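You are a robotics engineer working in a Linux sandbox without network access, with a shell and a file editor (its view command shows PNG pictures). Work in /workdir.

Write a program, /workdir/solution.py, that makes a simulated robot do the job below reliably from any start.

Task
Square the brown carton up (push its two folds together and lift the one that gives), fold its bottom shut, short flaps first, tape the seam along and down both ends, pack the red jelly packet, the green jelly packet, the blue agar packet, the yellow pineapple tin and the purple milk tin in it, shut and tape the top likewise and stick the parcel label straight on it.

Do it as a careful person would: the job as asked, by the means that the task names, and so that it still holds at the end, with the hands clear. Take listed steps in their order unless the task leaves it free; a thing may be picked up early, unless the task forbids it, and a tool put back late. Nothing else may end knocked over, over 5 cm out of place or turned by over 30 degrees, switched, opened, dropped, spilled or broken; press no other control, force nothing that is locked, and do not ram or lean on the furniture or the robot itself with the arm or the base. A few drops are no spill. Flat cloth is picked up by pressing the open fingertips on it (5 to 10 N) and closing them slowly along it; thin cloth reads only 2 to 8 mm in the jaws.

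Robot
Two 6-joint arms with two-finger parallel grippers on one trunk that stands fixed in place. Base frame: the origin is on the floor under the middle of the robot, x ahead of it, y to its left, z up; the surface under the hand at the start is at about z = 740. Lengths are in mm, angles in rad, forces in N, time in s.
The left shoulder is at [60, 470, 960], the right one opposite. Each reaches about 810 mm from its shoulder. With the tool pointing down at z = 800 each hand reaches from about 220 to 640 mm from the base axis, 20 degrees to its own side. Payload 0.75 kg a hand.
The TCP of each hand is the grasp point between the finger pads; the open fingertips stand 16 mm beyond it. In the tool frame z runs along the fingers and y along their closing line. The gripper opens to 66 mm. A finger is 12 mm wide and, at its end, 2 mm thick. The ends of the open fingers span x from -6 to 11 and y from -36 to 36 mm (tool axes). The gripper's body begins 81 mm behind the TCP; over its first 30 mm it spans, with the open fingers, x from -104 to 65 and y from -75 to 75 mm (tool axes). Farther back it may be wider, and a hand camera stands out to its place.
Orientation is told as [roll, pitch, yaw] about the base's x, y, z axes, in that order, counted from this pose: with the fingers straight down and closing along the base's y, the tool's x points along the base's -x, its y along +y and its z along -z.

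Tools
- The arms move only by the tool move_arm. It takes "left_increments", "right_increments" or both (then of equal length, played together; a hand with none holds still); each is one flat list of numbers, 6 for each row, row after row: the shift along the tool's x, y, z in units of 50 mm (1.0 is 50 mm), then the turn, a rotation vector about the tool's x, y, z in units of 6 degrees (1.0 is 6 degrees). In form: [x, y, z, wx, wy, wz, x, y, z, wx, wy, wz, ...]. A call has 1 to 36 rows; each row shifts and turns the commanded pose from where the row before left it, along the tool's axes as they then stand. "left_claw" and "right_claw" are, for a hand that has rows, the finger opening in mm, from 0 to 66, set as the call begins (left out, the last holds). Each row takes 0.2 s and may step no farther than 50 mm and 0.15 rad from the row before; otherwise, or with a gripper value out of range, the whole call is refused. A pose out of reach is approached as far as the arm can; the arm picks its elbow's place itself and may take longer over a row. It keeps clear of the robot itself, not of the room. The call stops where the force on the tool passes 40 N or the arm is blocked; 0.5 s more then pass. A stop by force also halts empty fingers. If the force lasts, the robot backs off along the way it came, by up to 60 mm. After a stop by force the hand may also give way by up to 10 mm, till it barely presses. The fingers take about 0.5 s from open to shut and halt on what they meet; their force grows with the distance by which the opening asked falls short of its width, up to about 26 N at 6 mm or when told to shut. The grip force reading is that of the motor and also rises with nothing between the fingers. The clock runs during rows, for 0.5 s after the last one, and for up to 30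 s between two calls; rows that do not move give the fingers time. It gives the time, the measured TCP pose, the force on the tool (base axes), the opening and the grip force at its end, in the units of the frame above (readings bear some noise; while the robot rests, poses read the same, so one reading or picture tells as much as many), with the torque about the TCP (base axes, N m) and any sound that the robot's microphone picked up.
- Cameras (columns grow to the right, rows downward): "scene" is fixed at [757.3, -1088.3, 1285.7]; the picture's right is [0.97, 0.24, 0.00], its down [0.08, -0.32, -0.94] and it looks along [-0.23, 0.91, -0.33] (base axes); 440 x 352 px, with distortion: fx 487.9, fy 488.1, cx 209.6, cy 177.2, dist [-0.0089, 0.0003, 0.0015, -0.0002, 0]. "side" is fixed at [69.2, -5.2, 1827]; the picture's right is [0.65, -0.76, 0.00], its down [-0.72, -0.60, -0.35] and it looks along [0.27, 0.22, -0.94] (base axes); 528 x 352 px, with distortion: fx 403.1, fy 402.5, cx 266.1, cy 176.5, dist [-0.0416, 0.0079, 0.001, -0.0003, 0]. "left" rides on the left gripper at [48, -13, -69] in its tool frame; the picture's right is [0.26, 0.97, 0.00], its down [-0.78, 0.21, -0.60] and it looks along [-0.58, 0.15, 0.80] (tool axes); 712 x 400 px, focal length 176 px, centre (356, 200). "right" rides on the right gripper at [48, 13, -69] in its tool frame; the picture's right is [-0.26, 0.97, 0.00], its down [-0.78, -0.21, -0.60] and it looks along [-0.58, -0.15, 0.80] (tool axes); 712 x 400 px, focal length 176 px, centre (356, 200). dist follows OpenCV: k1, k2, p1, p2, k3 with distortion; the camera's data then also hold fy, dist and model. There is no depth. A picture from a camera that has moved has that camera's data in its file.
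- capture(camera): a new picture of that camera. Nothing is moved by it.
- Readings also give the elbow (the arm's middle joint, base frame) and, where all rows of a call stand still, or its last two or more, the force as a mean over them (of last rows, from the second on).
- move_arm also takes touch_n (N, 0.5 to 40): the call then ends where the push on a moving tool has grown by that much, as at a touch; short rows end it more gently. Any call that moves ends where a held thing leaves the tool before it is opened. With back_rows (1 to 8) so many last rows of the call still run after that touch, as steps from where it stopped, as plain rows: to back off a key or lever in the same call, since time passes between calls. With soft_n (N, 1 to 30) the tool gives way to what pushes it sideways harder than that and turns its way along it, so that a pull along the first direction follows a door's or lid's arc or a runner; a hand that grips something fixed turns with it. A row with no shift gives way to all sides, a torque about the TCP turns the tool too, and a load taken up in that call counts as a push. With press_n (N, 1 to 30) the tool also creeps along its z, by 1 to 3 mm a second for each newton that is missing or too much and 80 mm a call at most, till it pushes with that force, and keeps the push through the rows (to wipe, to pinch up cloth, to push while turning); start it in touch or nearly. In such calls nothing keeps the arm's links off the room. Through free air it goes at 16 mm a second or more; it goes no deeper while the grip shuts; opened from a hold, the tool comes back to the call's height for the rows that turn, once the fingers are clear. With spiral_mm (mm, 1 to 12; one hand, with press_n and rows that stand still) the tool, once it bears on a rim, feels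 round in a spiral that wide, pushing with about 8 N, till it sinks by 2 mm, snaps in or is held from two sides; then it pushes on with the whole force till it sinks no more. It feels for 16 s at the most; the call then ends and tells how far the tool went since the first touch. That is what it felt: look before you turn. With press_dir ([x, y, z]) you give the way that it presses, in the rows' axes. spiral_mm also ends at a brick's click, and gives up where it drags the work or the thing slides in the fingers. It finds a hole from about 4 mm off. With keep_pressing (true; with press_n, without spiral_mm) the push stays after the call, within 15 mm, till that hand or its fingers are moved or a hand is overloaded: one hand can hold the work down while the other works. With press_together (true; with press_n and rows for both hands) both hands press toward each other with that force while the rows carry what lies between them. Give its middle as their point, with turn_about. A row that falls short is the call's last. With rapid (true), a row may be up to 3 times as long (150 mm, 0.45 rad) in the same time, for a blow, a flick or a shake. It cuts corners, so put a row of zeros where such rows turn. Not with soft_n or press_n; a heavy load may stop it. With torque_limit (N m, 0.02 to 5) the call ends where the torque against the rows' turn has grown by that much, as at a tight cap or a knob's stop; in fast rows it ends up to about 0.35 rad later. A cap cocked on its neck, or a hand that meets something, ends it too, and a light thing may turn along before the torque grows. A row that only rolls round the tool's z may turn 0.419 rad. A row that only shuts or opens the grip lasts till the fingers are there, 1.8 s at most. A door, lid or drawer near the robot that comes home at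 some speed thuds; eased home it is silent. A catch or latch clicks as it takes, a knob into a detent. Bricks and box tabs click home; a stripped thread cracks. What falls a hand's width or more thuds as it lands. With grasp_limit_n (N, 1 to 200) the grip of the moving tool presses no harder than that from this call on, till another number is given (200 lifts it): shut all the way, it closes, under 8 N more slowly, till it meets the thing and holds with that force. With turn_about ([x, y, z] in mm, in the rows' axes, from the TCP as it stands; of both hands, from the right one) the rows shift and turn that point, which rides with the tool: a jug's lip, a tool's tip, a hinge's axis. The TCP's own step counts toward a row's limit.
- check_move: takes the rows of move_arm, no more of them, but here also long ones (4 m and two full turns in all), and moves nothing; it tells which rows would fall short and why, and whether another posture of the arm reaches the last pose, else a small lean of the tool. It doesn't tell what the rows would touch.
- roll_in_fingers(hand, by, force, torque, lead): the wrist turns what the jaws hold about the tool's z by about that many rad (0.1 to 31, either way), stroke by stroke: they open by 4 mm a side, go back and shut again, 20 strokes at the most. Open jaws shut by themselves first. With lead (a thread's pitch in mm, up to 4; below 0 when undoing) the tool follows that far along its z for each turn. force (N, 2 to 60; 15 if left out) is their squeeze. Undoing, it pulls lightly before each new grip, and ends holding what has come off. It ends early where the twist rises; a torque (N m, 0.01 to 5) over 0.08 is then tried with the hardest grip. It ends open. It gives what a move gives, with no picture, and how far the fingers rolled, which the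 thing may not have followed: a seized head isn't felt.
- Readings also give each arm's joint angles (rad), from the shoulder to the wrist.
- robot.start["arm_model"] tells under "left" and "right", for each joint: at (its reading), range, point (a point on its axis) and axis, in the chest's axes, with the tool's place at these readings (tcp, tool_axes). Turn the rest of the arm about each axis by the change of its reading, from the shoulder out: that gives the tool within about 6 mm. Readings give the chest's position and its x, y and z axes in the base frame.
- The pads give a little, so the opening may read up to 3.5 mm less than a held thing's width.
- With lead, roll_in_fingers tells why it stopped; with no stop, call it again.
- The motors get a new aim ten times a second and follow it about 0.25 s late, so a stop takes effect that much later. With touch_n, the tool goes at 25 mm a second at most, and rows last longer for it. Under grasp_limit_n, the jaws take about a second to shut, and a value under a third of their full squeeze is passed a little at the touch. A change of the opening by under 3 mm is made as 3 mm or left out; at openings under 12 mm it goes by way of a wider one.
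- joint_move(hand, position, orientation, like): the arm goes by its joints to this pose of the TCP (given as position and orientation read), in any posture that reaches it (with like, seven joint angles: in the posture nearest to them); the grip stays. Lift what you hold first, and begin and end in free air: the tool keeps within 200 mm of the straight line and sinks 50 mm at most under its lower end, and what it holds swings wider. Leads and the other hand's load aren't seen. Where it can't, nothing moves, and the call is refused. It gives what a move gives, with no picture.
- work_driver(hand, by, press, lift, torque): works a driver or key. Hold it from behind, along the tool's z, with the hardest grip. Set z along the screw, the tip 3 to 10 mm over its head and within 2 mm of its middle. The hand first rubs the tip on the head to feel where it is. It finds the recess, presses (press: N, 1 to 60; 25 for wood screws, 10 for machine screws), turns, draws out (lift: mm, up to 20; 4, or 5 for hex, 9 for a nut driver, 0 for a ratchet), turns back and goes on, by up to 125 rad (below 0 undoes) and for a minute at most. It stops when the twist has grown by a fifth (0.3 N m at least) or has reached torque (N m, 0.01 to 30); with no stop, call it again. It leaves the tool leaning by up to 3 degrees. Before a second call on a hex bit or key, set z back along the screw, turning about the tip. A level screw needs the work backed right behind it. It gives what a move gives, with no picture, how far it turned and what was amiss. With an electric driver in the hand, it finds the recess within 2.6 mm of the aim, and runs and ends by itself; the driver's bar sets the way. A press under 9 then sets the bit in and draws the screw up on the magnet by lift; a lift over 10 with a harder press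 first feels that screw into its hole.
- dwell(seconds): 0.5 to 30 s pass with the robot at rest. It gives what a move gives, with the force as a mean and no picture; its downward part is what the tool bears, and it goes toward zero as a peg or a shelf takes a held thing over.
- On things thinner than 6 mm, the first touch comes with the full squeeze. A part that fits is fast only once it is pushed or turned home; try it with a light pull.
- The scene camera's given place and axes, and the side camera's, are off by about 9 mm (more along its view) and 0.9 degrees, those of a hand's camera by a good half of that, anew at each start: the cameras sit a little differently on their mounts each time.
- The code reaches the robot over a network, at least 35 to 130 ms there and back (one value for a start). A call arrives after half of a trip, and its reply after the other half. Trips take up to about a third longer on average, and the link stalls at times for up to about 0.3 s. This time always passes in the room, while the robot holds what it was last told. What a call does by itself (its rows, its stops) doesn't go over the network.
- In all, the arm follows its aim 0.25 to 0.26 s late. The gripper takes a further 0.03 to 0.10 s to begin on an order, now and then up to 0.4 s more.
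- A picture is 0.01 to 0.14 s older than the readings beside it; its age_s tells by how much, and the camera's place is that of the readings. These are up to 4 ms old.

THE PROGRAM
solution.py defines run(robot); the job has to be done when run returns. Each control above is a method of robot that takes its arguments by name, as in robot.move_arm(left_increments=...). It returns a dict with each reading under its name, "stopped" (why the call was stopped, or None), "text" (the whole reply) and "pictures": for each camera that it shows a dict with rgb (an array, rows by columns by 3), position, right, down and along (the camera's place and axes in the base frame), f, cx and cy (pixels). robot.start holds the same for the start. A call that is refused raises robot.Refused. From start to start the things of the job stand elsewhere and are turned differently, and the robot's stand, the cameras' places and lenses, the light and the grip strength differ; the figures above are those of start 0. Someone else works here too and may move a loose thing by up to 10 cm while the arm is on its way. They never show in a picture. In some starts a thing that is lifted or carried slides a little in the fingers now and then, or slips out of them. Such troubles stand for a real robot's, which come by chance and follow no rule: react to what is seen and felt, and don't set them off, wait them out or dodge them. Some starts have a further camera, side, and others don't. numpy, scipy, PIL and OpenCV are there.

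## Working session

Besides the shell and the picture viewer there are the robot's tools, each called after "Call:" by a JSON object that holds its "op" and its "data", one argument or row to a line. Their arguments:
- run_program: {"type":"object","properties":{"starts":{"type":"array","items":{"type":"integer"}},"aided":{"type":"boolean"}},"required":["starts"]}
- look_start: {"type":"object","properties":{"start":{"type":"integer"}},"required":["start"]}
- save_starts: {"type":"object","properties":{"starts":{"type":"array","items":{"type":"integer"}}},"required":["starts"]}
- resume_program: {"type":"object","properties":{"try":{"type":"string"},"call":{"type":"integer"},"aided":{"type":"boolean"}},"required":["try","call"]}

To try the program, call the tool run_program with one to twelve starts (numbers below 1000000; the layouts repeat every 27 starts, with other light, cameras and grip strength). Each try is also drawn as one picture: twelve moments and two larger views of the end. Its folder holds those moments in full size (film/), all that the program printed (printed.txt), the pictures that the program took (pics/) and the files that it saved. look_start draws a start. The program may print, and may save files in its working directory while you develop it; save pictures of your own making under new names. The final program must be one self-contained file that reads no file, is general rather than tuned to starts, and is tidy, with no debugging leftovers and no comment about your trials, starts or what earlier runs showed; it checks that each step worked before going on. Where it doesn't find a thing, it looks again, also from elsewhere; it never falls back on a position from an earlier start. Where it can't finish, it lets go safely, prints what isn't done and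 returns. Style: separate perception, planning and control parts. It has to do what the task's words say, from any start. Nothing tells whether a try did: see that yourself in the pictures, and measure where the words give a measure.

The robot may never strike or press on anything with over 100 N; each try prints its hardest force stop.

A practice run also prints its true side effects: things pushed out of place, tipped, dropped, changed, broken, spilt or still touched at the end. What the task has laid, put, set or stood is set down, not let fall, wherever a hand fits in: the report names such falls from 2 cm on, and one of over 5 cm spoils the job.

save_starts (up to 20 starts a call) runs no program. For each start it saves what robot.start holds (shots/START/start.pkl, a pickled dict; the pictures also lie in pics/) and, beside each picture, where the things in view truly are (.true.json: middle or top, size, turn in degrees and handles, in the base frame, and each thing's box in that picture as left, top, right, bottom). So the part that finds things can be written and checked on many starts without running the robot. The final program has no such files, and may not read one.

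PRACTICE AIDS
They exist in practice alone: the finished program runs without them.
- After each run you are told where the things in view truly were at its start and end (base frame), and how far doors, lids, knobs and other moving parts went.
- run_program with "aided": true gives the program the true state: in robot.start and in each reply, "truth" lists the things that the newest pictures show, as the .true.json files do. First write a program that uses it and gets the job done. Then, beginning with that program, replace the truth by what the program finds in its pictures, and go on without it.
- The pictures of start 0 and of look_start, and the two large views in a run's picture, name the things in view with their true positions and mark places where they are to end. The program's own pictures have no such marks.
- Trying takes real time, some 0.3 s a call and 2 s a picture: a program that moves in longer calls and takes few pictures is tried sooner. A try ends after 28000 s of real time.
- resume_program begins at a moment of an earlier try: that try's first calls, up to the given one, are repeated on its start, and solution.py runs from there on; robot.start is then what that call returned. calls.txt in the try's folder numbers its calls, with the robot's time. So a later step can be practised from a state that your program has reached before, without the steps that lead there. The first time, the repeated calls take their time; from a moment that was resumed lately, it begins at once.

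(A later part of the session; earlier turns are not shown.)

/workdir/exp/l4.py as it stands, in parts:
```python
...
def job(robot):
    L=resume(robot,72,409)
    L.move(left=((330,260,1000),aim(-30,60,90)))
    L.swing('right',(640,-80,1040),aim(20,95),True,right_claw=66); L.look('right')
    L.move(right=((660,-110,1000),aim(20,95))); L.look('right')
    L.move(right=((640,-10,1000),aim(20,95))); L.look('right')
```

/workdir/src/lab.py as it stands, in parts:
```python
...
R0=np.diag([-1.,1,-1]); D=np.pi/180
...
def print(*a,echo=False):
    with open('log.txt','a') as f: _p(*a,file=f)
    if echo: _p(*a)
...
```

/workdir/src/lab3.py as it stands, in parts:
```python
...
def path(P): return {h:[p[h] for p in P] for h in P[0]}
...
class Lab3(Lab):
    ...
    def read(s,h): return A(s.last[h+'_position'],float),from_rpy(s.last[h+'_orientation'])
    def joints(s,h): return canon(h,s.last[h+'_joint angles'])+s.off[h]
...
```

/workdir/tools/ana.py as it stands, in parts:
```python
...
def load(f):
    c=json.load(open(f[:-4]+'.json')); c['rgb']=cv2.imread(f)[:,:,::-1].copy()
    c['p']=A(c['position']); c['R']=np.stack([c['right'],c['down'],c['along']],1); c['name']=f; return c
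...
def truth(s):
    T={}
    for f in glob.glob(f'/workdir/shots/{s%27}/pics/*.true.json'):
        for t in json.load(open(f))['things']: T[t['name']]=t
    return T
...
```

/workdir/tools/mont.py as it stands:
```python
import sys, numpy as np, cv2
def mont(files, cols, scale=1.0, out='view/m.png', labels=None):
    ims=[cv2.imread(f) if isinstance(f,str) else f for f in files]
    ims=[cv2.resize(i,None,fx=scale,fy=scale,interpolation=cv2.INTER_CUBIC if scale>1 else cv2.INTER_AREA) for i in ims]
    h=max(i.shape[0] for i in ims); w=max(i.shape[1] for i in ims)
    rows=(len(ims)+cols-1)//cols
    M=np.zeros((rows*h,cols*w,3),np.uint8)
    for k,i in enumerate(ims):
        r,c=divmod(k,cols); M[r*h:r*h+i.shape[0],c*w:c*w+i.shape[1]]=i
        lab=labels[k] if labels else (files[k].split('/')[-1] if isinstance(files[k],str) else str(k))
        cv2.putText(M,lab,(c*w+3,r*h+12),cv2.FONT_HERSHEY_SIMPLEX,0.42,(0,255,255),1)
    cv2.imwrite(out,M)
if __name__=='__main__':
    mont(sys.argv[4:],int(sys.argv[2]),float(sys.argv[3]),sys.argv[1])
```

```bash
cd /workdir; df -h . | tail -1; du -sh runs; mkdir -p prog dev; cat > prog/0_base.py <<'P'
"""Square up, fold, tape, pack and label a carton with two arms.

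Lengths are in mm, forces in N, joint angles in rad and all other angles in degrees.
The file has five parts: geometry, perception, planning, control and the job.
"""
from dataclasses import dataclass, field, replace

import cv2
import numpy as np
from scipy.ndimage import map_coordinates
from scipy.spatial.transform import Rotation

# ======================================================================================
# Geometry
# ======================================================================================

DEG = np.pi / 180
X, Y, Z = np.eye(3)
ZERO = np.zeros(3)
HANDS = ('left', 'right')
SIDES = (('left', 1), ('right', -1))
TABLE = 740.0
DOWN = np.diag([-1.0, 1.0, -1.0])


class Trouble(Exception):
    """A step can't be carried out, or didn't work."""


def vec(*values):
    return np.array(values, float)


def unit(v):
    return v / np.linalg.norm(v)


def turn(rotvec):
    return cv2.Rodrigues(np.asarray(rotvec, float))[0]


def about(axis, degrees):
    return turn(axis * degrees * DEG)


def rotvec(R):
    return Rotation.from_matrix(R).as_rotvec()


def sin(degrees):
    return np.sin(degrees * DEG)


def cos(degrees):
    return np.cos(degrees * DEG)


def heading(v):
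    return np.arctan2(v[1], v[0]) / DEG


def wrap(degrees, middle=0.0, period=360.0):
    """The equivalent angle that lies nearest to middle."""
    return middle + (degrees - middle + period / 2) % period - period / 2


def aim(azimuth, tilt, roll=0.0):
    """Tool axes: fingers tilted from straight down toward an azimuth, then rolled."""
    return about(Z, azimuth) @ about(Y, -tilt) @ DOWN @ about(Z, roll)


@dataclass(frozen=True)
class Spot:
    """Where a thing stands on the table: u runs along it, v across it."""
    x: float
    y: float
    yaw: float

    @property
    def U(self):
        return vec(cos(self.yaw), sin(self.yaw), 0)

    @property
    def V(self):
        return vec(-sin(self.yaw), cos(self.yaw), 0)

    def at(self, u=0.0, v=0.0, height=0.0):
        return vec(self.x, self.y, TABLE + height) + u * self.U + v * self.V

    def local(self, point):
        return about(Z, -self.yaw) @ (point - self.at())

    def shifted(self, u=0.0, v=0.0, yaw=0.0):
        return Spot(*self.at(u, v)[:2], self.yaw + yaw)

    def toward(self, other, share):
        return Spot(self.x + (other.x - self.x) * share, self.y + (other.y - self.y) * share,
                    self.yaw + (other.yaw - self.yaw) * share)

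    def distance(self, other):
        return np.hypot(self.x - other.x, self.y - other.y)


SHOULDER = {'left': vec(60, 470, 960), 'right': vec(60, -470, 960)}
JOINT_LOW = vec(-3.054, -1.815, 0.42, -3.054, -1.832, -3.054)
JOINT_HIGH = vec(3.054, 1.2217, 3.106, 3.054, 2.199, 3.054)
MIRROR = vec(-1, 1, 1, -1, 1, -1)
UPPER_ARM, FOREARM, HAND_LENGTH, ELBOW_OFFSET = 305.9, 300.0, 199.8, 0.196
FLANGE = np.array([[0, 0, 1.0], [0, 1, 0], [-1, 0, 0]])
TIP = 16.0


@dataclass
class Posture:
    """An arm at given joint angles."""
    p: np.ndarray
    R: np.ndarray
    axes: np.ndarray
    pivots: np.ndarray

    def jacobian(self, point):
        """How a point on the tool shifts, and the tool turns, with each joint."""
        return np.vstack([np.cross(self.axes, point - self.pivots).T, self.axes.T])


def forward(hand, q):
    base = turn(Z * q[0])
    lean = q[1] + ELBOW_OFFSET
    shoulder = SHOULDER[hand]
    elbow = shoulder + base @ vec(np.sin(lean), 0, np.cos(lean)) * UPPER_ARM
    forearm = base @ turn(Y * (q[1] + q[2] - np.pi / 2))
    wrist = elbow + FOREARM * forearm[:, 0]
    rolled = forearm @ turn(X * q[3])
    R = rolled @ turn(Y * q[4]) @ turn(X * q[5]) @ FLANGE
    axes = np.array([Z, base[:, 1], base[:, 1], forearm[:, 0], rolled[:, 1], R[:, 2]])
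    pivots = np.array([shoulder, shoulder, elbow, wrist, wrist, wrist])
    return Posture(wrist + HAND_LENGTH * R[:, 2], R, axes, pivots)


def inverse(hand, p, R, wrist_up=False):
    """Joint angles for a tool pose, or None where it is out of reach."""
    d = p - HAND_LENGTH * R[:, 2] - SHOULDER[hand]
    c = (d @ d - UPPER_ARM ** 2 - FOREARM ** 2) / (2 * UPPER_ARM * FOREARM)
    if abs(c) > 1:
        return None
    bend = np.arccos(c)
    q0 = np.arctan2(d[1], d[0])
    q1 = (np.arctan2(np.hypot(d[0], d[1]), d[2]) - ELBOW_OFFSET
          - np.arctan2(FOREARM * np.sin(bend), UPPER_ARM + FOREARM * c))
    q2 = bend + ELBOW_OFFSET
    M = (turn(Z * q0) @ turn(Y * (q1 + q2 - np.pi / 2))).T @ R @ FLANGE.T
    s = -1 if wrist_up else 1
    q = vec(q0, q1, q2, np.arctan2(s * M[1, 0], -s * M[2, 0]),
            s * np.arccos(np.clip(M[0, 0], -1, 1)), np.arctan2(s * M[0, 1], s * M[0, 2]))
    return q if np.all(q > JOINT_LOW + 0.02) and np.all(q < JOINT_HIGH - 0.02) else None


def read_joints(reply, hand):
    q = np.delete(np.array(reply[hand + '_joint angles'], float), 2)
    return q * MIRROR if hand == 'left' else q


def read_pose(reply, hand):
    R = Rotation.from_euler('xyz', reply[hand + '_orientation']).as_matrix() @ DOWN
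    return np.array(reply[hand + '_position'], float), R

P
cat > prog/3_control.py <<'P'

# ======================================================================================
# Control
# ======================================================================================

JOINT_STIFFNESS = vec(75, 270, 200, 75, 150, 11) * 1000
MAX_ROWS = 36


class Stopped(Trouble):
    """The robot ended a move early."""


@dataclass
class Load:
    """What a hand carries, and the point at which it pushes (tool axes)."""
    weight: float = 0.0
    middle: np.ndarray = field(default_factory=ZERO.copy)
    contact: np.ndarray = field(default_factory=ZERO.copy)


class Arm:
    """Turns true joint angles and wanted pushes into commands for one soft arm."""

    def __init__(self, hand, calibration):
        self.hand = hand
        self.calibration = calibration
        self.load = Load()
        self.command = self.goal = self.drag = None

    def true_joints(self, reply):
        return read_joints(reply, self.hand) + self.calibration.joints(self.hand)

    def reset(self, reply):
        self.command = read_pose(reply, self.hand)
        self.goal = Row(self.true_joints(reply), ZERO)
        self.drag = np.zeros(6)

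    def lead(self, posture, q):
        """How far the command has to lie ahead to make up for sag and friction."""
        upper, fore = np.sin(q[1] + ELBOW_OFFSET), np.sin(q[1] + q[2])
        along = posture.axes @ np.cross(Z, posture.R[:, 2])
        across = posture.axes @ np.cross(Z, posture.R[:, 0])
        sag = vec(0, -17.3 * upper - 8.9 * fore - 3.4 * along[1], -6.9 * fore - 4.9 * along[2],
                  -6.8 * along[3] + 3.4 * across[3], -4.2 * along[4] + 2 * across[4], 0)
        friction = vec(2, 6.5 + 13 * abs(upper), 7 + 2 * along[2], 3.5, 3.5, 3.5)
        return (sag + friction * self.drag) / 1000

    def command_for(self, row):
        posture = forward(self.hand, row.q)
        lift = self.load.weight * Z
        torque = (np.cross(posture.R @ self.load.contact, row.push)
                  + np.cross(posture.R @ self.load.middle, lift))
        give = posture.jacobian(posture.p).T @ np.r_[row.push + lift, torque] / JOINT_STIFFNESS
        q = row.q - self.calibration.joints(self.hand) + self.lead(posture, row.q) + give
        aimed = forward(self.hand, q)
        return aimed.p, aimed.R

    def advance(self, row):
        """The shift and turn, in the robot's units, that lead on to this row."""
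        self.drag = np.clip(self.drag + (row.q - self.goal.q) / 0.004, -1, 1)
        (p0, R0), (p1, R1) = self.command, self.command_for(row)
        shift, spin = R0.T @ (p1 - p0), rotvec(R0.T @ R1)
        shift *= min(1, 49.5 / max(np.linalg.norm(shift), 1e-9))
        spin *= min(1, 0.148 / max(np.linalg.norm(spin), 1e-9))
        self.command, self.goal = (p0 + R0 @ shift, R0 @ turn(spin)), row
        return [*(shift / 50), *(spin / (6 * DEG))]


class Arms:
    """Both arms: plays planned ways and tells how they went."""

    def __init__(self, robot, calibration):
        self.robot = robot
        self.reply = robot.start
        self.arm = {hand: Arm(hand, calibration) for hand in HANDS}
        self.sounds = []
        self.reset()

    def reset(self):
        for arm in self.arm.values():
            arm.reset(self.reply)

    def take(self, reply):
        self.reply = reply
        if reply.get('heard'):
            self.sounds.append(str(reply['heard']))

    def pose(self, hand):
        return forward(hand, self.arm[hand].true_joints(self.reply))

    def goal(self, hand):
        row = self.arm[hand].goal
        posture = forward(hand, row.q)
        return Way(posture.p, posture.R, row.push, wrist_up=row.q[4] < 0)

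    def gap(self, hand):
        return self.reply[hand + '_finger_gap']

    def carry(self, hand, load=None):
        self.arm[hand].load = load or Load()

    def jump(self, hand, q):
        """A move by the joints, after which the commanded pose is known."""
        arm = self.arm[hand]
        arm.goal, arm.drag = Row(q, ZERO), np.zeros(6)
        p, R = arm.command = arm.command_for(arm.goal)
        like = np.insert(q * MIRROR if hand == 'left' else q, 2, 0.0)
        angles = Rotation.from_matrix(R @ DOWN).as_euler('xyz')
        self.take(self.robot.joint_move(hand=hand, position=p.tolist(),
                                        orientation=angles.tolist(), like=like.tolist()))

    def move(self, ways, step=25.0, spin=6.0, hold=0, claw=None, grip=None):
        """Play ways ({hand: way or list}) together; claw is one opening or {hand: opening}."""
        rows = plan_rows({hand: self.arm[hand].goal for hand in ways}, ways, step, spin)
        options = {} if grip is None else {'grasp_limit_n': grip}
        if claw is not None:
            openings = claw if isinstance(claw, dict) else dict.fromkeys(ways, claw)
            options.update({hand + '_claw': float(gap) for hand, gap in openings.items()})
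        rows += rows[-1:] * hold
        for first in range(0, len(rows), MAX_ROWS):
            for hand in ways:
                options[hand + '_increments'] = [float(x) for row in rows[first:first + MAX_ROWS]
                                                 for x in self.arm[hand].advance(row[hand])]
            self.take(self.robot.move_arm(**options))
            if self.reply['stopped'] or any('out of reach' in key for key in self.reply):
                self.reset()
                raise Stopped(self.reply['stopped'] or 'a pose was out of reach')

    def stay(self, hands, rows, claw=None, grip=None):
        self.move({hand: self.goal(hand) for hand in hands}, hold=rows - 1, claw=claw, grip=grip)

    def shift(self, hand, by, **options):
        goal = self.goal(hand)
        self.move({hand: replace(goal, p=goal.p + by, push=ZERO)}, **options)

    def wait(self, seconds):
        self.take(self.robot.dwell(seconds=seconds))

    def view(self, hand):
        picture = self.robot.capture(camera=hand)['pictures'][hand]
        return View(hand, read_joints(self.reply, hand), self.gap(hand), picture)

P
cat > prog/2_plan.py <<'P'

# ======================================================================================
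# Planning
# ======================================================================================


@dataclass(frozen=True)
class Way:
    """A tool pose to go to, with the push to be exerted there (base axes)."""
    p: np.ndarray
    R: np.ndarray
    push: np.ndarray = field(default_factory=ZERO.copy)
    wrist_up: bool = False
    by_joints: bool = False


@dataclass(frozen=True)
class Row:
    q: np.ndarray
    push: np.ndarray

    def toward(self, other, share):
        return Row(self.q + (other.q - self.q) * share, self.push + (other.push - self.push) * share)


def solve(hand, p, R, wrist_up):
    q = inverse(hand, p, R, wrist_up)
    if q is None:
        raise Trouble(f'the {hand} hand cannot reach {np.round(p).tolist()}')
    return q


def leg(hand, start, way):
    """The row for each share of the leg from start to way: straight, or by the joints."""
    end = Row(solve(hand, way.p, way.R, way.wrist_up), way.push)
    if way.by_joints or way.wrist_up != (start.q[4] < 0):
        return lambda share: start.toward(end, share)
    first = forward(hand, start.q)
    spin = rotvec(first.R.T @ way.R)

    def row(share):
        p, R = first.p + (way.p - first.p) * share, first.R @ turn(spin * share)
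        return replace(start.toward(end, share), q=solve(hand, p, R, way.wrist_up))
    return row


def pieces(hand, a, b, step, spin):
    """Into how many rows the stretch between two rows has to be cut."""
    pa, pb = forward(hand, a.q), forward(hand, b.q)
    return max(np.linalg.norm(pb.p - pa.p) / step, np.abs(b.q - a.q).max() / 0.2,
               np.linalg.norm(rotvec(pa.R.T @ pb.R)) / (spin * DEG), 1e-3)


def plan_rows(starts, ways, step, spin):
    """Cut the hands' ways into rows; the n-th ways of both hands are reached together."""
    ways = {hand: w if isinstance(w, list) else [w] for hand, w in ways.items()}
    rows = [starts]
    for n in range(max(map(len, ways.values()))):
        legs = {hand: leg(hand, rows[-1][hand], w[min(n, len(w) - 1)]) for hand, w in ways.items()}
        count = int(np.ceil(max(pieces(hand, rows[-1][hand], legs[hand](1), step, spin)
                                for hand in ways)))
        for k in range(1, count + 1):
            last, new = rows[-1], {hand: legs[hand](k / count) for hand in ways}
            if any(np.abs(new[hand].q - last[hand].q).max() > 2.5 for hand in ways):
                raise Trouble('a wrist would have to turn past its stop')
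            cuts = int(np.ceil(max(pieces(hand, last[hand], new[hand], step, spin)
                                   for hand in ways) / 1.15))
            rows += [{hand: last[hand].toward(new[hand], c / cuts) for hand in ways}
                     for c in range(1, cuts + 1)]
    return rows[1:]


def at_joints(hand, q):
    """A way by the joints; q is given for the right arm and mirrored for the left."""
    posture = forward(hand, q * MIRROR if hand == 'left' else q)
    return Way(posture.p, posture.R, by_joints=True)


SURVEY = [vec(*q) for q in (
    (0.30, 0.05, 1.75, 0.00, 1.10, 0.10), (0.55, 0.11, 1.87, 0.18, 0.55, -0.43),
    (0.72, -0.09, 2.05, 0.79, 0.33, 0.36), (0.93, 0.12, 1.62, -0.14, 1.31, 1.07),
    (0.01, 0.64, 1.18, 1.06, 1.71, 1.90), (-0.14, 0.52, 1.46, 0.87, 1.63, -0.25),
    (-0.18, 0.58, 1.51, 0.98, 1.69, -1.77), (0.11, 0.52, 1.38, 0.47, 1.76, -2.81),
    (-0.01, -0.09, 2.47, 1.90, 0.55, -2.54), (0.76, 0.35, 1.36, -0.10, 1.14, -2.52),
    (0.35, 0.20, 1.55, 0.00, 1.20, -0.20))]

P
cat > /tmp/chk.py <<'P'
exec(open('/workdir/prog/0_base.py').read()+open('/workdir/prog/2_plan.py').read())
h='right'
for a,b in zip(SURVEY,SURVEY[1:]):
    rows=plan_rows({h:Row(a,ZERO)},{h:at_joints(h,b)},40,7)
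    B=np.array([P.p+P.R@vec(x,y,z) for r in rows for P in [forward(h,r[h].q)] for x,y,z in [(x,y,z) for x in(-115,70) for y in(-80,80) for z in(-81,-140)]+[(0,36,16),(0,-36,16)]])
    P=forward(h,b); print(len(rows),P.p.round(),B.min(0).round(),B.max(0).round())
print(forward(h,SURVEY[0]).p)
P
python3 /tmp/chk.py
```

```text
/dev/vda        252G  2.0G   80G   3% /
485M	runs
7 [ 462. -202.  970.] [ 305. -438.  954.] [ 570. -106. 1159.]
11 [ 381. -127. 1036.] [ 252. -347.  963.] [ 540.  -94. 1211.]
9 [ 326. -158. 1003.] [ 226. -297.  971.] [ 448.  -69. 1201.]
18 [ 525. -293. 1004.] [ 235. -474.  914.] [ 663.  -69. 1159.]
16 [ 491. -377.  958.] [ 418. -541.  896.] [ 670. -284. 1155.]
12 [ 482. -379.  945.] [ 399. -553.  889.] [ 653. -343. 1135.]
12 [ 440. -339.  940.] [ 362. -538.  897.] [ 615. -282. 1136.]
17 [ 442. -375.  947.] [ 272. -535.  912.] [ 591. -253. 1170.]
21 [ 445. -129.  989.] [ 270. -519.  914.] [ 520.  -51. 1167.]
23 [ 484. -315.  993.] [ 292. -429.  967.] [ 607.  -58. 1158.]
[ 455.94017553 -347.52135103  994.53259155]
```

```bash
cd /workdir; cat > prog/1_see.py <<'P'

# ======================================================================================
# Perception
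# ======================================================================================


class Calibration:
    """Per hand: six joint offsets, then the shift and the turn of its camera on its mount."""

    def __init__(self):
        self.values = {hand: np.zeros(12) for hand in HANDS}

    def joints(self, hand):
        return self.values[hand][:6]


class View:
    def __init__(self, hand, q, gap, picture):
        self.hand, self.q, self.gap = hand, q, gap

P
cat > dev/harness.py <<'P'

# ---------------------------------------------------------------- development harness
import os, pickle, glob, time, builtins
np.set_printoptions(precision=1, suppress=True, linewidth=220)
def log(*a):
    if os.getcwd().startswith('/workdir/runs'):
        with open('log.txt', 'a') as f: builtins.print(*a, file=f)
    else: builtins.print(*a)
class Spy:
    def __init__(s, robot, n=0):
        s.r = robot; s.start = robot.start; s.n = n; s.Refused = robot.Refused; s.last = robot.start
        s.truth = {t['name']: t for t in robot.start.get('truth', [])}; s.seen = dict(s.truth); s.tag = ''; s.pic = 0
    def __getattr__(s, name):
        def call(**k):
            r = getattr(s.r, name)(**k); s.n += 1
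            if name == 'capture':
                s.seen = {t['name']: t for t in r.get('truth', [])}; s.truth.update(s.seen)
                c = k['camera']; p = r['pictures'][c]
                with open('views.pkl', 'ab') as f:
                    pickle.dump(dict(n=s.n, cam=c, tag=s.tag, seen=s.seen, reply={a: b for a, b in s.last.items() if a not in ('pictures', 'truth', 'text', 'arm_model')}, pic={a: b for a, b in p.items() if a != 'rgb'}), f)
            else: s.last = r
            return r
        return call
_move = Arms.move
def _logged(s, ways, *a, **k):
    err = None
    try: _move(s, ways, *a, **k)
    except Stopped as e: err = e
    r = s.reply; out = []
    for h in ways:
        P = s.pose(h); w = ways[h][-1] if isinstance(ways[h], list) else ways[h]
        out.append(f"{h[0]} {np.round(P.p).astype(int)} e{np.round(P.p - w.p).astype(int)} F{np.round(r[h + '_force']).astype(int)} g{r[h + '_finger_gap']:.0f}/{r[h + '_finger_force']:.0f}")
    log(f"#{s.robot.n} {s.robot.tag}", ' | '.join(out).replace('[ ', '[').replace('  ', ' ').replace('  ', ' '), r.get('heard') or '', 'STOP ' + str(err)[:110] if err else '')
    if err: raise err
Arms.move = _logged
P
cat > dev/survey.py <<'P'
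def run(robot):
    R=Spy(robot); cal=Calibration(); arms=Arms(R,cal)
    for h in HANDS: arms.jump(h, SURVEY[0]*(MIRROR if h=='left' else 1))
    R.tag='survey'
    for q in SURVEY:
        arms.move({h:at_joints(h,q) for h in HANDS},step=40,spin=8,hold=1,claw=66)
        for h in HANDS: arms.view(h)
    T=R.truth
    def look(h,c,Q,d,tag):
        R.tag=tag
        try: arms.move({h:Way(c-Q@vec(*d),Q)},step=40,spin=8,hold=1); arms.view(h)
        except Trouble as e: log('skip',tag,e)
    g=T['red tape gun']; c=vec(*g['centre']); S=Spot(c[0],c[1],g['yaw'])
    look('right',c,aim(g['yaw'],0),(30,0,190),'gun')
    look('right',S.at(-90,-17,30),aim(g['yaw'],0),(0,0,100),'gun')
    c=vec(*T['purple milk tin']['centre'])
    look('right',c,aim(-30,0),(45,0,110),'purple'); look('right',c,aim(-30,0),(0,0,70),'purple')
    arms.shift('right',Z*150)
    for n,tilt in (('red jelly packet',28),('green jelly packet',28),('blue agar packet',8),('yellow pineapple tin',8)):
        t=T[n]; c=vec(*t['centre']); Q=aim(-80 if 'tin' in n else t['yaw'],tilt)
        look('left',c,Q,(30,0,170),n.split()[0]); look('left',c,Q,(0,0,105),n.split()[0]); arms.shift('left',Z*70)
    t=T['parcel label']; c=vec(*t['centre'])
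    look('left',c,aim(t['yaw']+90,15),(40,0,120),'label')
P
cat > dev/build.sh <<'P'
#!/bin/bash
cd /workdir; cat prog/[0-9]_*.py "$@" > solution.py; python3 -m py_compile solution.py && wc -l solution.py
P
chmod +x dev/build.sh; dev/build.sh dev/harness.py dev/survey.py
```

```text
473 solution.py
```

Call:
{"op": "run_program", "data": {
  "starts": [7],
  "aided": true
}}

```text
start 7: the program ran to its end; ended at 71 s after 66 calls; force stops 0; side effects: none; picture: runs/074_start7/film.png
truly, at the start (base frame, mm): brown carton middle [440.0, -13.0, 742.0], turned -96.0 degrees; red jelly packet middle [299.0, 198.0, 755.0], turned -99.0 degrees; brown carton inside top [401.0, -9.0, 818.0], turned -96.0 degrees; green jelly packet middle [414.0, 221.0, 755.0], turned -92.0 degrees; blue agar packet middle [407.0, 323.0, 752.0], turned -88.0 degrees; yellow pineapple tin middle [320.0, 332.0, 758.0], turned -97.0 degrees; purple milk tin middle [369.0, -496.0, 757.0], turned -90.0 degrees; parcel label middle [583.0, 287.0, 815.0], turned -105.0 degrees; brown carton back bottom flap middle [341.0, -153.0, 751.0], turned to 0.0 degrees (shut 90.0, open 0.0); brown carton front bottom flap middle [357.0, -4.0, 742.0], turned to 0.0 degrees (shut 90.0, open 0.0); brown carton left bottom flap middle [364.0, 26.0, 748.0], turned to 0.0 degrees (shut 90.0, open 0.0); brown carton back wall middle [425.0, -162.0, 751.0], turned to 178.0 degrees (shut 90.0, open 0.0); brown carton right bottom flap middle [342.0, -183.0, 744.0], turned to -0.0 degrees (shut 90.0, open 0.0); brown carton left wall middle [444.0, 17.0, 748.0], turned to 2.0 degrees (shut 90.0, open 0.0); brown carton right wall middle [421.0, -192.0, 744.0], turned to 2.0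 degrees (shut 90.0, open 0.0); brown carton back top flap middle [508.0, -171.0, 751.0], turned to 0.0 degrees (shut 90.0, open 0.0)
truly, at the end (base frame, mm): red jelly packet middle [299.0, 198.0, 755.0], turned -99.0 degrees; brown carton inside top [401.0, -9.0, 818.0], turned -96.0 degrees; green jelly packet middle [414.0, 221.0, 755.0], turned -92.0 degrees; blue agar packet middle [407.0, 323.0, 752.0], turned -88.0 degrees; yellow pineapple tin middle [320.0, 332.0, 758.0], turned -97.0 degrees; purple milk tin middle [369.0, -496.0, 757.0], turned -90.0 degrees; parcel label middle [583.0, 287.0, 815.0], turned -105.0 degrees; label feeder middle [608.0, 280.0, 777.0], turned -105.0 degrees; red tape gun middle [460.0, -365.0, 769.0], turned 10.0 degrees; brown carton left top flap middle [523.0, 9.0, 748.0], turned to 0.0 degrees (shut 90.0, open 0.0); brown carton left wall middle [444.0, 17.0, 748.0], turned to 2.0 degrees (shut 90.0, open 0.0); brown carton front top flap middle [524.0, -22.0, 742.0], turned to 0.0 degrees (shut 90.0, open 0.0); carton leaflet middle [759.0, -33.0, 873.0], turned -88.0 degrees; brown carton right wall middle [421.0, -192.0, 744.0], turned to 2.0 degrees (shut 90.0, open 0.0); brown carton right bottom flap middle [342.0, -183.0, 744.0], turned to -0.0 degrees (shut 90.0, open 0.0); brown carton left bottom flap middle [364.0, 26.0, 748.0], turned to 0.0 degrees (shut 90.0, open 0.0)
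truly, parts that move: brown carton back bottom flap turns from 90 (shut) to 0 (open) degrees: 0 at the start, 0 to 0 on the way, 0 at the end; brown carton front bottom flap turns from 90 (shut) to 0 (open) degrees: 0 at the start, 0 to 0 on the way, 0 at the end; brown carton left bottom flap turns from 90 (shut) to 0 (open) degrees: 0 at the start, 0 to 0 on the way, 0 at the end; brown carton back wall turns from 90 (shut) to 0 (open) degrees: 178 at the start, 178 to 178 on the way, 178 at the end; brown carton right bottom flap turns from 90 (shut) to 0 (open) degrees: -0 at the start, -0 to -0 on the way, -0 at the end; brown carton left wall turns from 90 (shut) to 0 (open) degrees: 2 at the start, 2 to 2 on the way, 2 at the end; brown carton right wall turns from 90 (shut) to 0 (open) degrees: 2 at the start, 2 to 2 on the way, 2 at the end; brown carton back top flap turns from 90 (shut) to 0 (open) degrees: 0 at the start, 0 to 0 on the way, 0 at the end
```

```bash
cd /workdir; cat > dev/lib.py <<'P'
import sys,glob,json,pickle,time
for f in sorted(glob.glob('/workdir/prog/[0-9]_*.py')): exec(compile(open(f).read(),f,'exec'))
np.set_printoptions(precision=2,suppress=True,linewidth=220)
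sys.path.insert(0,'/workdir/tools')
from mont import mont
def rdir(r,s='*'): return sorted(glob.glob(f'/workdir/runs/{r:03d}_start{s}'))[0]
def records(d):
    f=open(d+'/views.pkl','rb'); out=[]
    while True:
        try: out.append(pickle.load(f))
        except EOFError: break
    for cam in ('left','right','scene','side'):
        rs=[r for r in out if r['cam']==cam]; fs=sorted(glob.glob(f'{d}/pics/*_{cam}.png'),key=lambda f:int(f.split('/')[-1].split('_')[0]))
        for r,f in zip(rs[::-1],fs[::-1]): r['file']=f
    return out
def rgb(r): return cv2.imread(r['file'])[:,:,::-1].copy()
def mkview(r):
    h=r['cam']; v=View(h,read_joints(r['reply'],h),r['reply'][h+'_finger_gap'],dict(r['pic'],rgb=rgb(r))); v.rec=r; return v
def alltruth(recs):
    T={}
    for r in recs[::-1]: T.update(r['seen'])
    return T
P
cat runs/074_start7/log.txt | cut -c1-130 | awk 'NR%2==1' | head -20; python3 - <<'P'
exec(open('/workdir/dev/lib.py').read())
R=records(rdir(74)); R=[r for r in R if r['tag']!='survey']
mont([rgb(r)[:260,:,::-1] for r in R],3,.66,'/workdir/view/a.png',[r['tag'] for r in R])
P
```

```text
#3 survey l [456 346 1000] e[1 -1 5] F[1 -1 3] g66/0 | r [457 -346 992] e[1 1 -3] F[8 2 1] g66/0  
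#9 survey l [381 127 1035] e[0 0 -2] F[6 -6 0] g66/0 | r [382 -128 1034] e[1 -1 -2] F[5 3 0] g66/0  
#15 survey l [525 295 1003] e[0 2 -2] F[-11 0 -1] g66/0 | r [526 -296 1003] e[1 -3 -1] F[-10 0 0] g66/0  
#21 survey l [482 379 944] e[0 0 -2] F[2 0 2] g66/0 | r [482 -379 943] e[-1 1 -2] F[0 1 2] g66/0  
#27 survey l [442 377 947] e[0 2 0] F[7 1 -4] g66/0 | r [443 -376 946] e[0 -1 -1] F[7 0 -3] g66/0  
#33 survey l [484 315 992] e[0 0 -1] F[9 -4 0] g66/0 | r [483 -315 991] e[-1 1 -1] F[8 4 1] g66/0  
#38 gun r [373 -398 869] e[-1 -1 -1] F[6 1 -2] g66/0  
#42 purple r [368 -497 827] e[-1 -1 0] F[7 -1 -3] g66/0  
#45 red l [308 251 919] e[0 0 -1] F[7 -2 -1] g66/0  
#49 red l [306 247 917] e[-1 0 -1] F[1 -1 -5] g66/0  
#52 green l [415 271 847] e[-1 0 -1] F[2 0 4] g66/0  
#55 blue l [407 318 923] e[0 1 -1] F[0 -1 -6] g66/0  
#59 blue l [407 338 924] e[0 0 -2] F[0 0 -6] g66/0  
#62 yellow l [315 347 861] e[-2 1 -1] F[1 0 2] g66/0  
#65 label l [590 287 941] e[0 2 0] F[-12 5 -3] g66/0  
```

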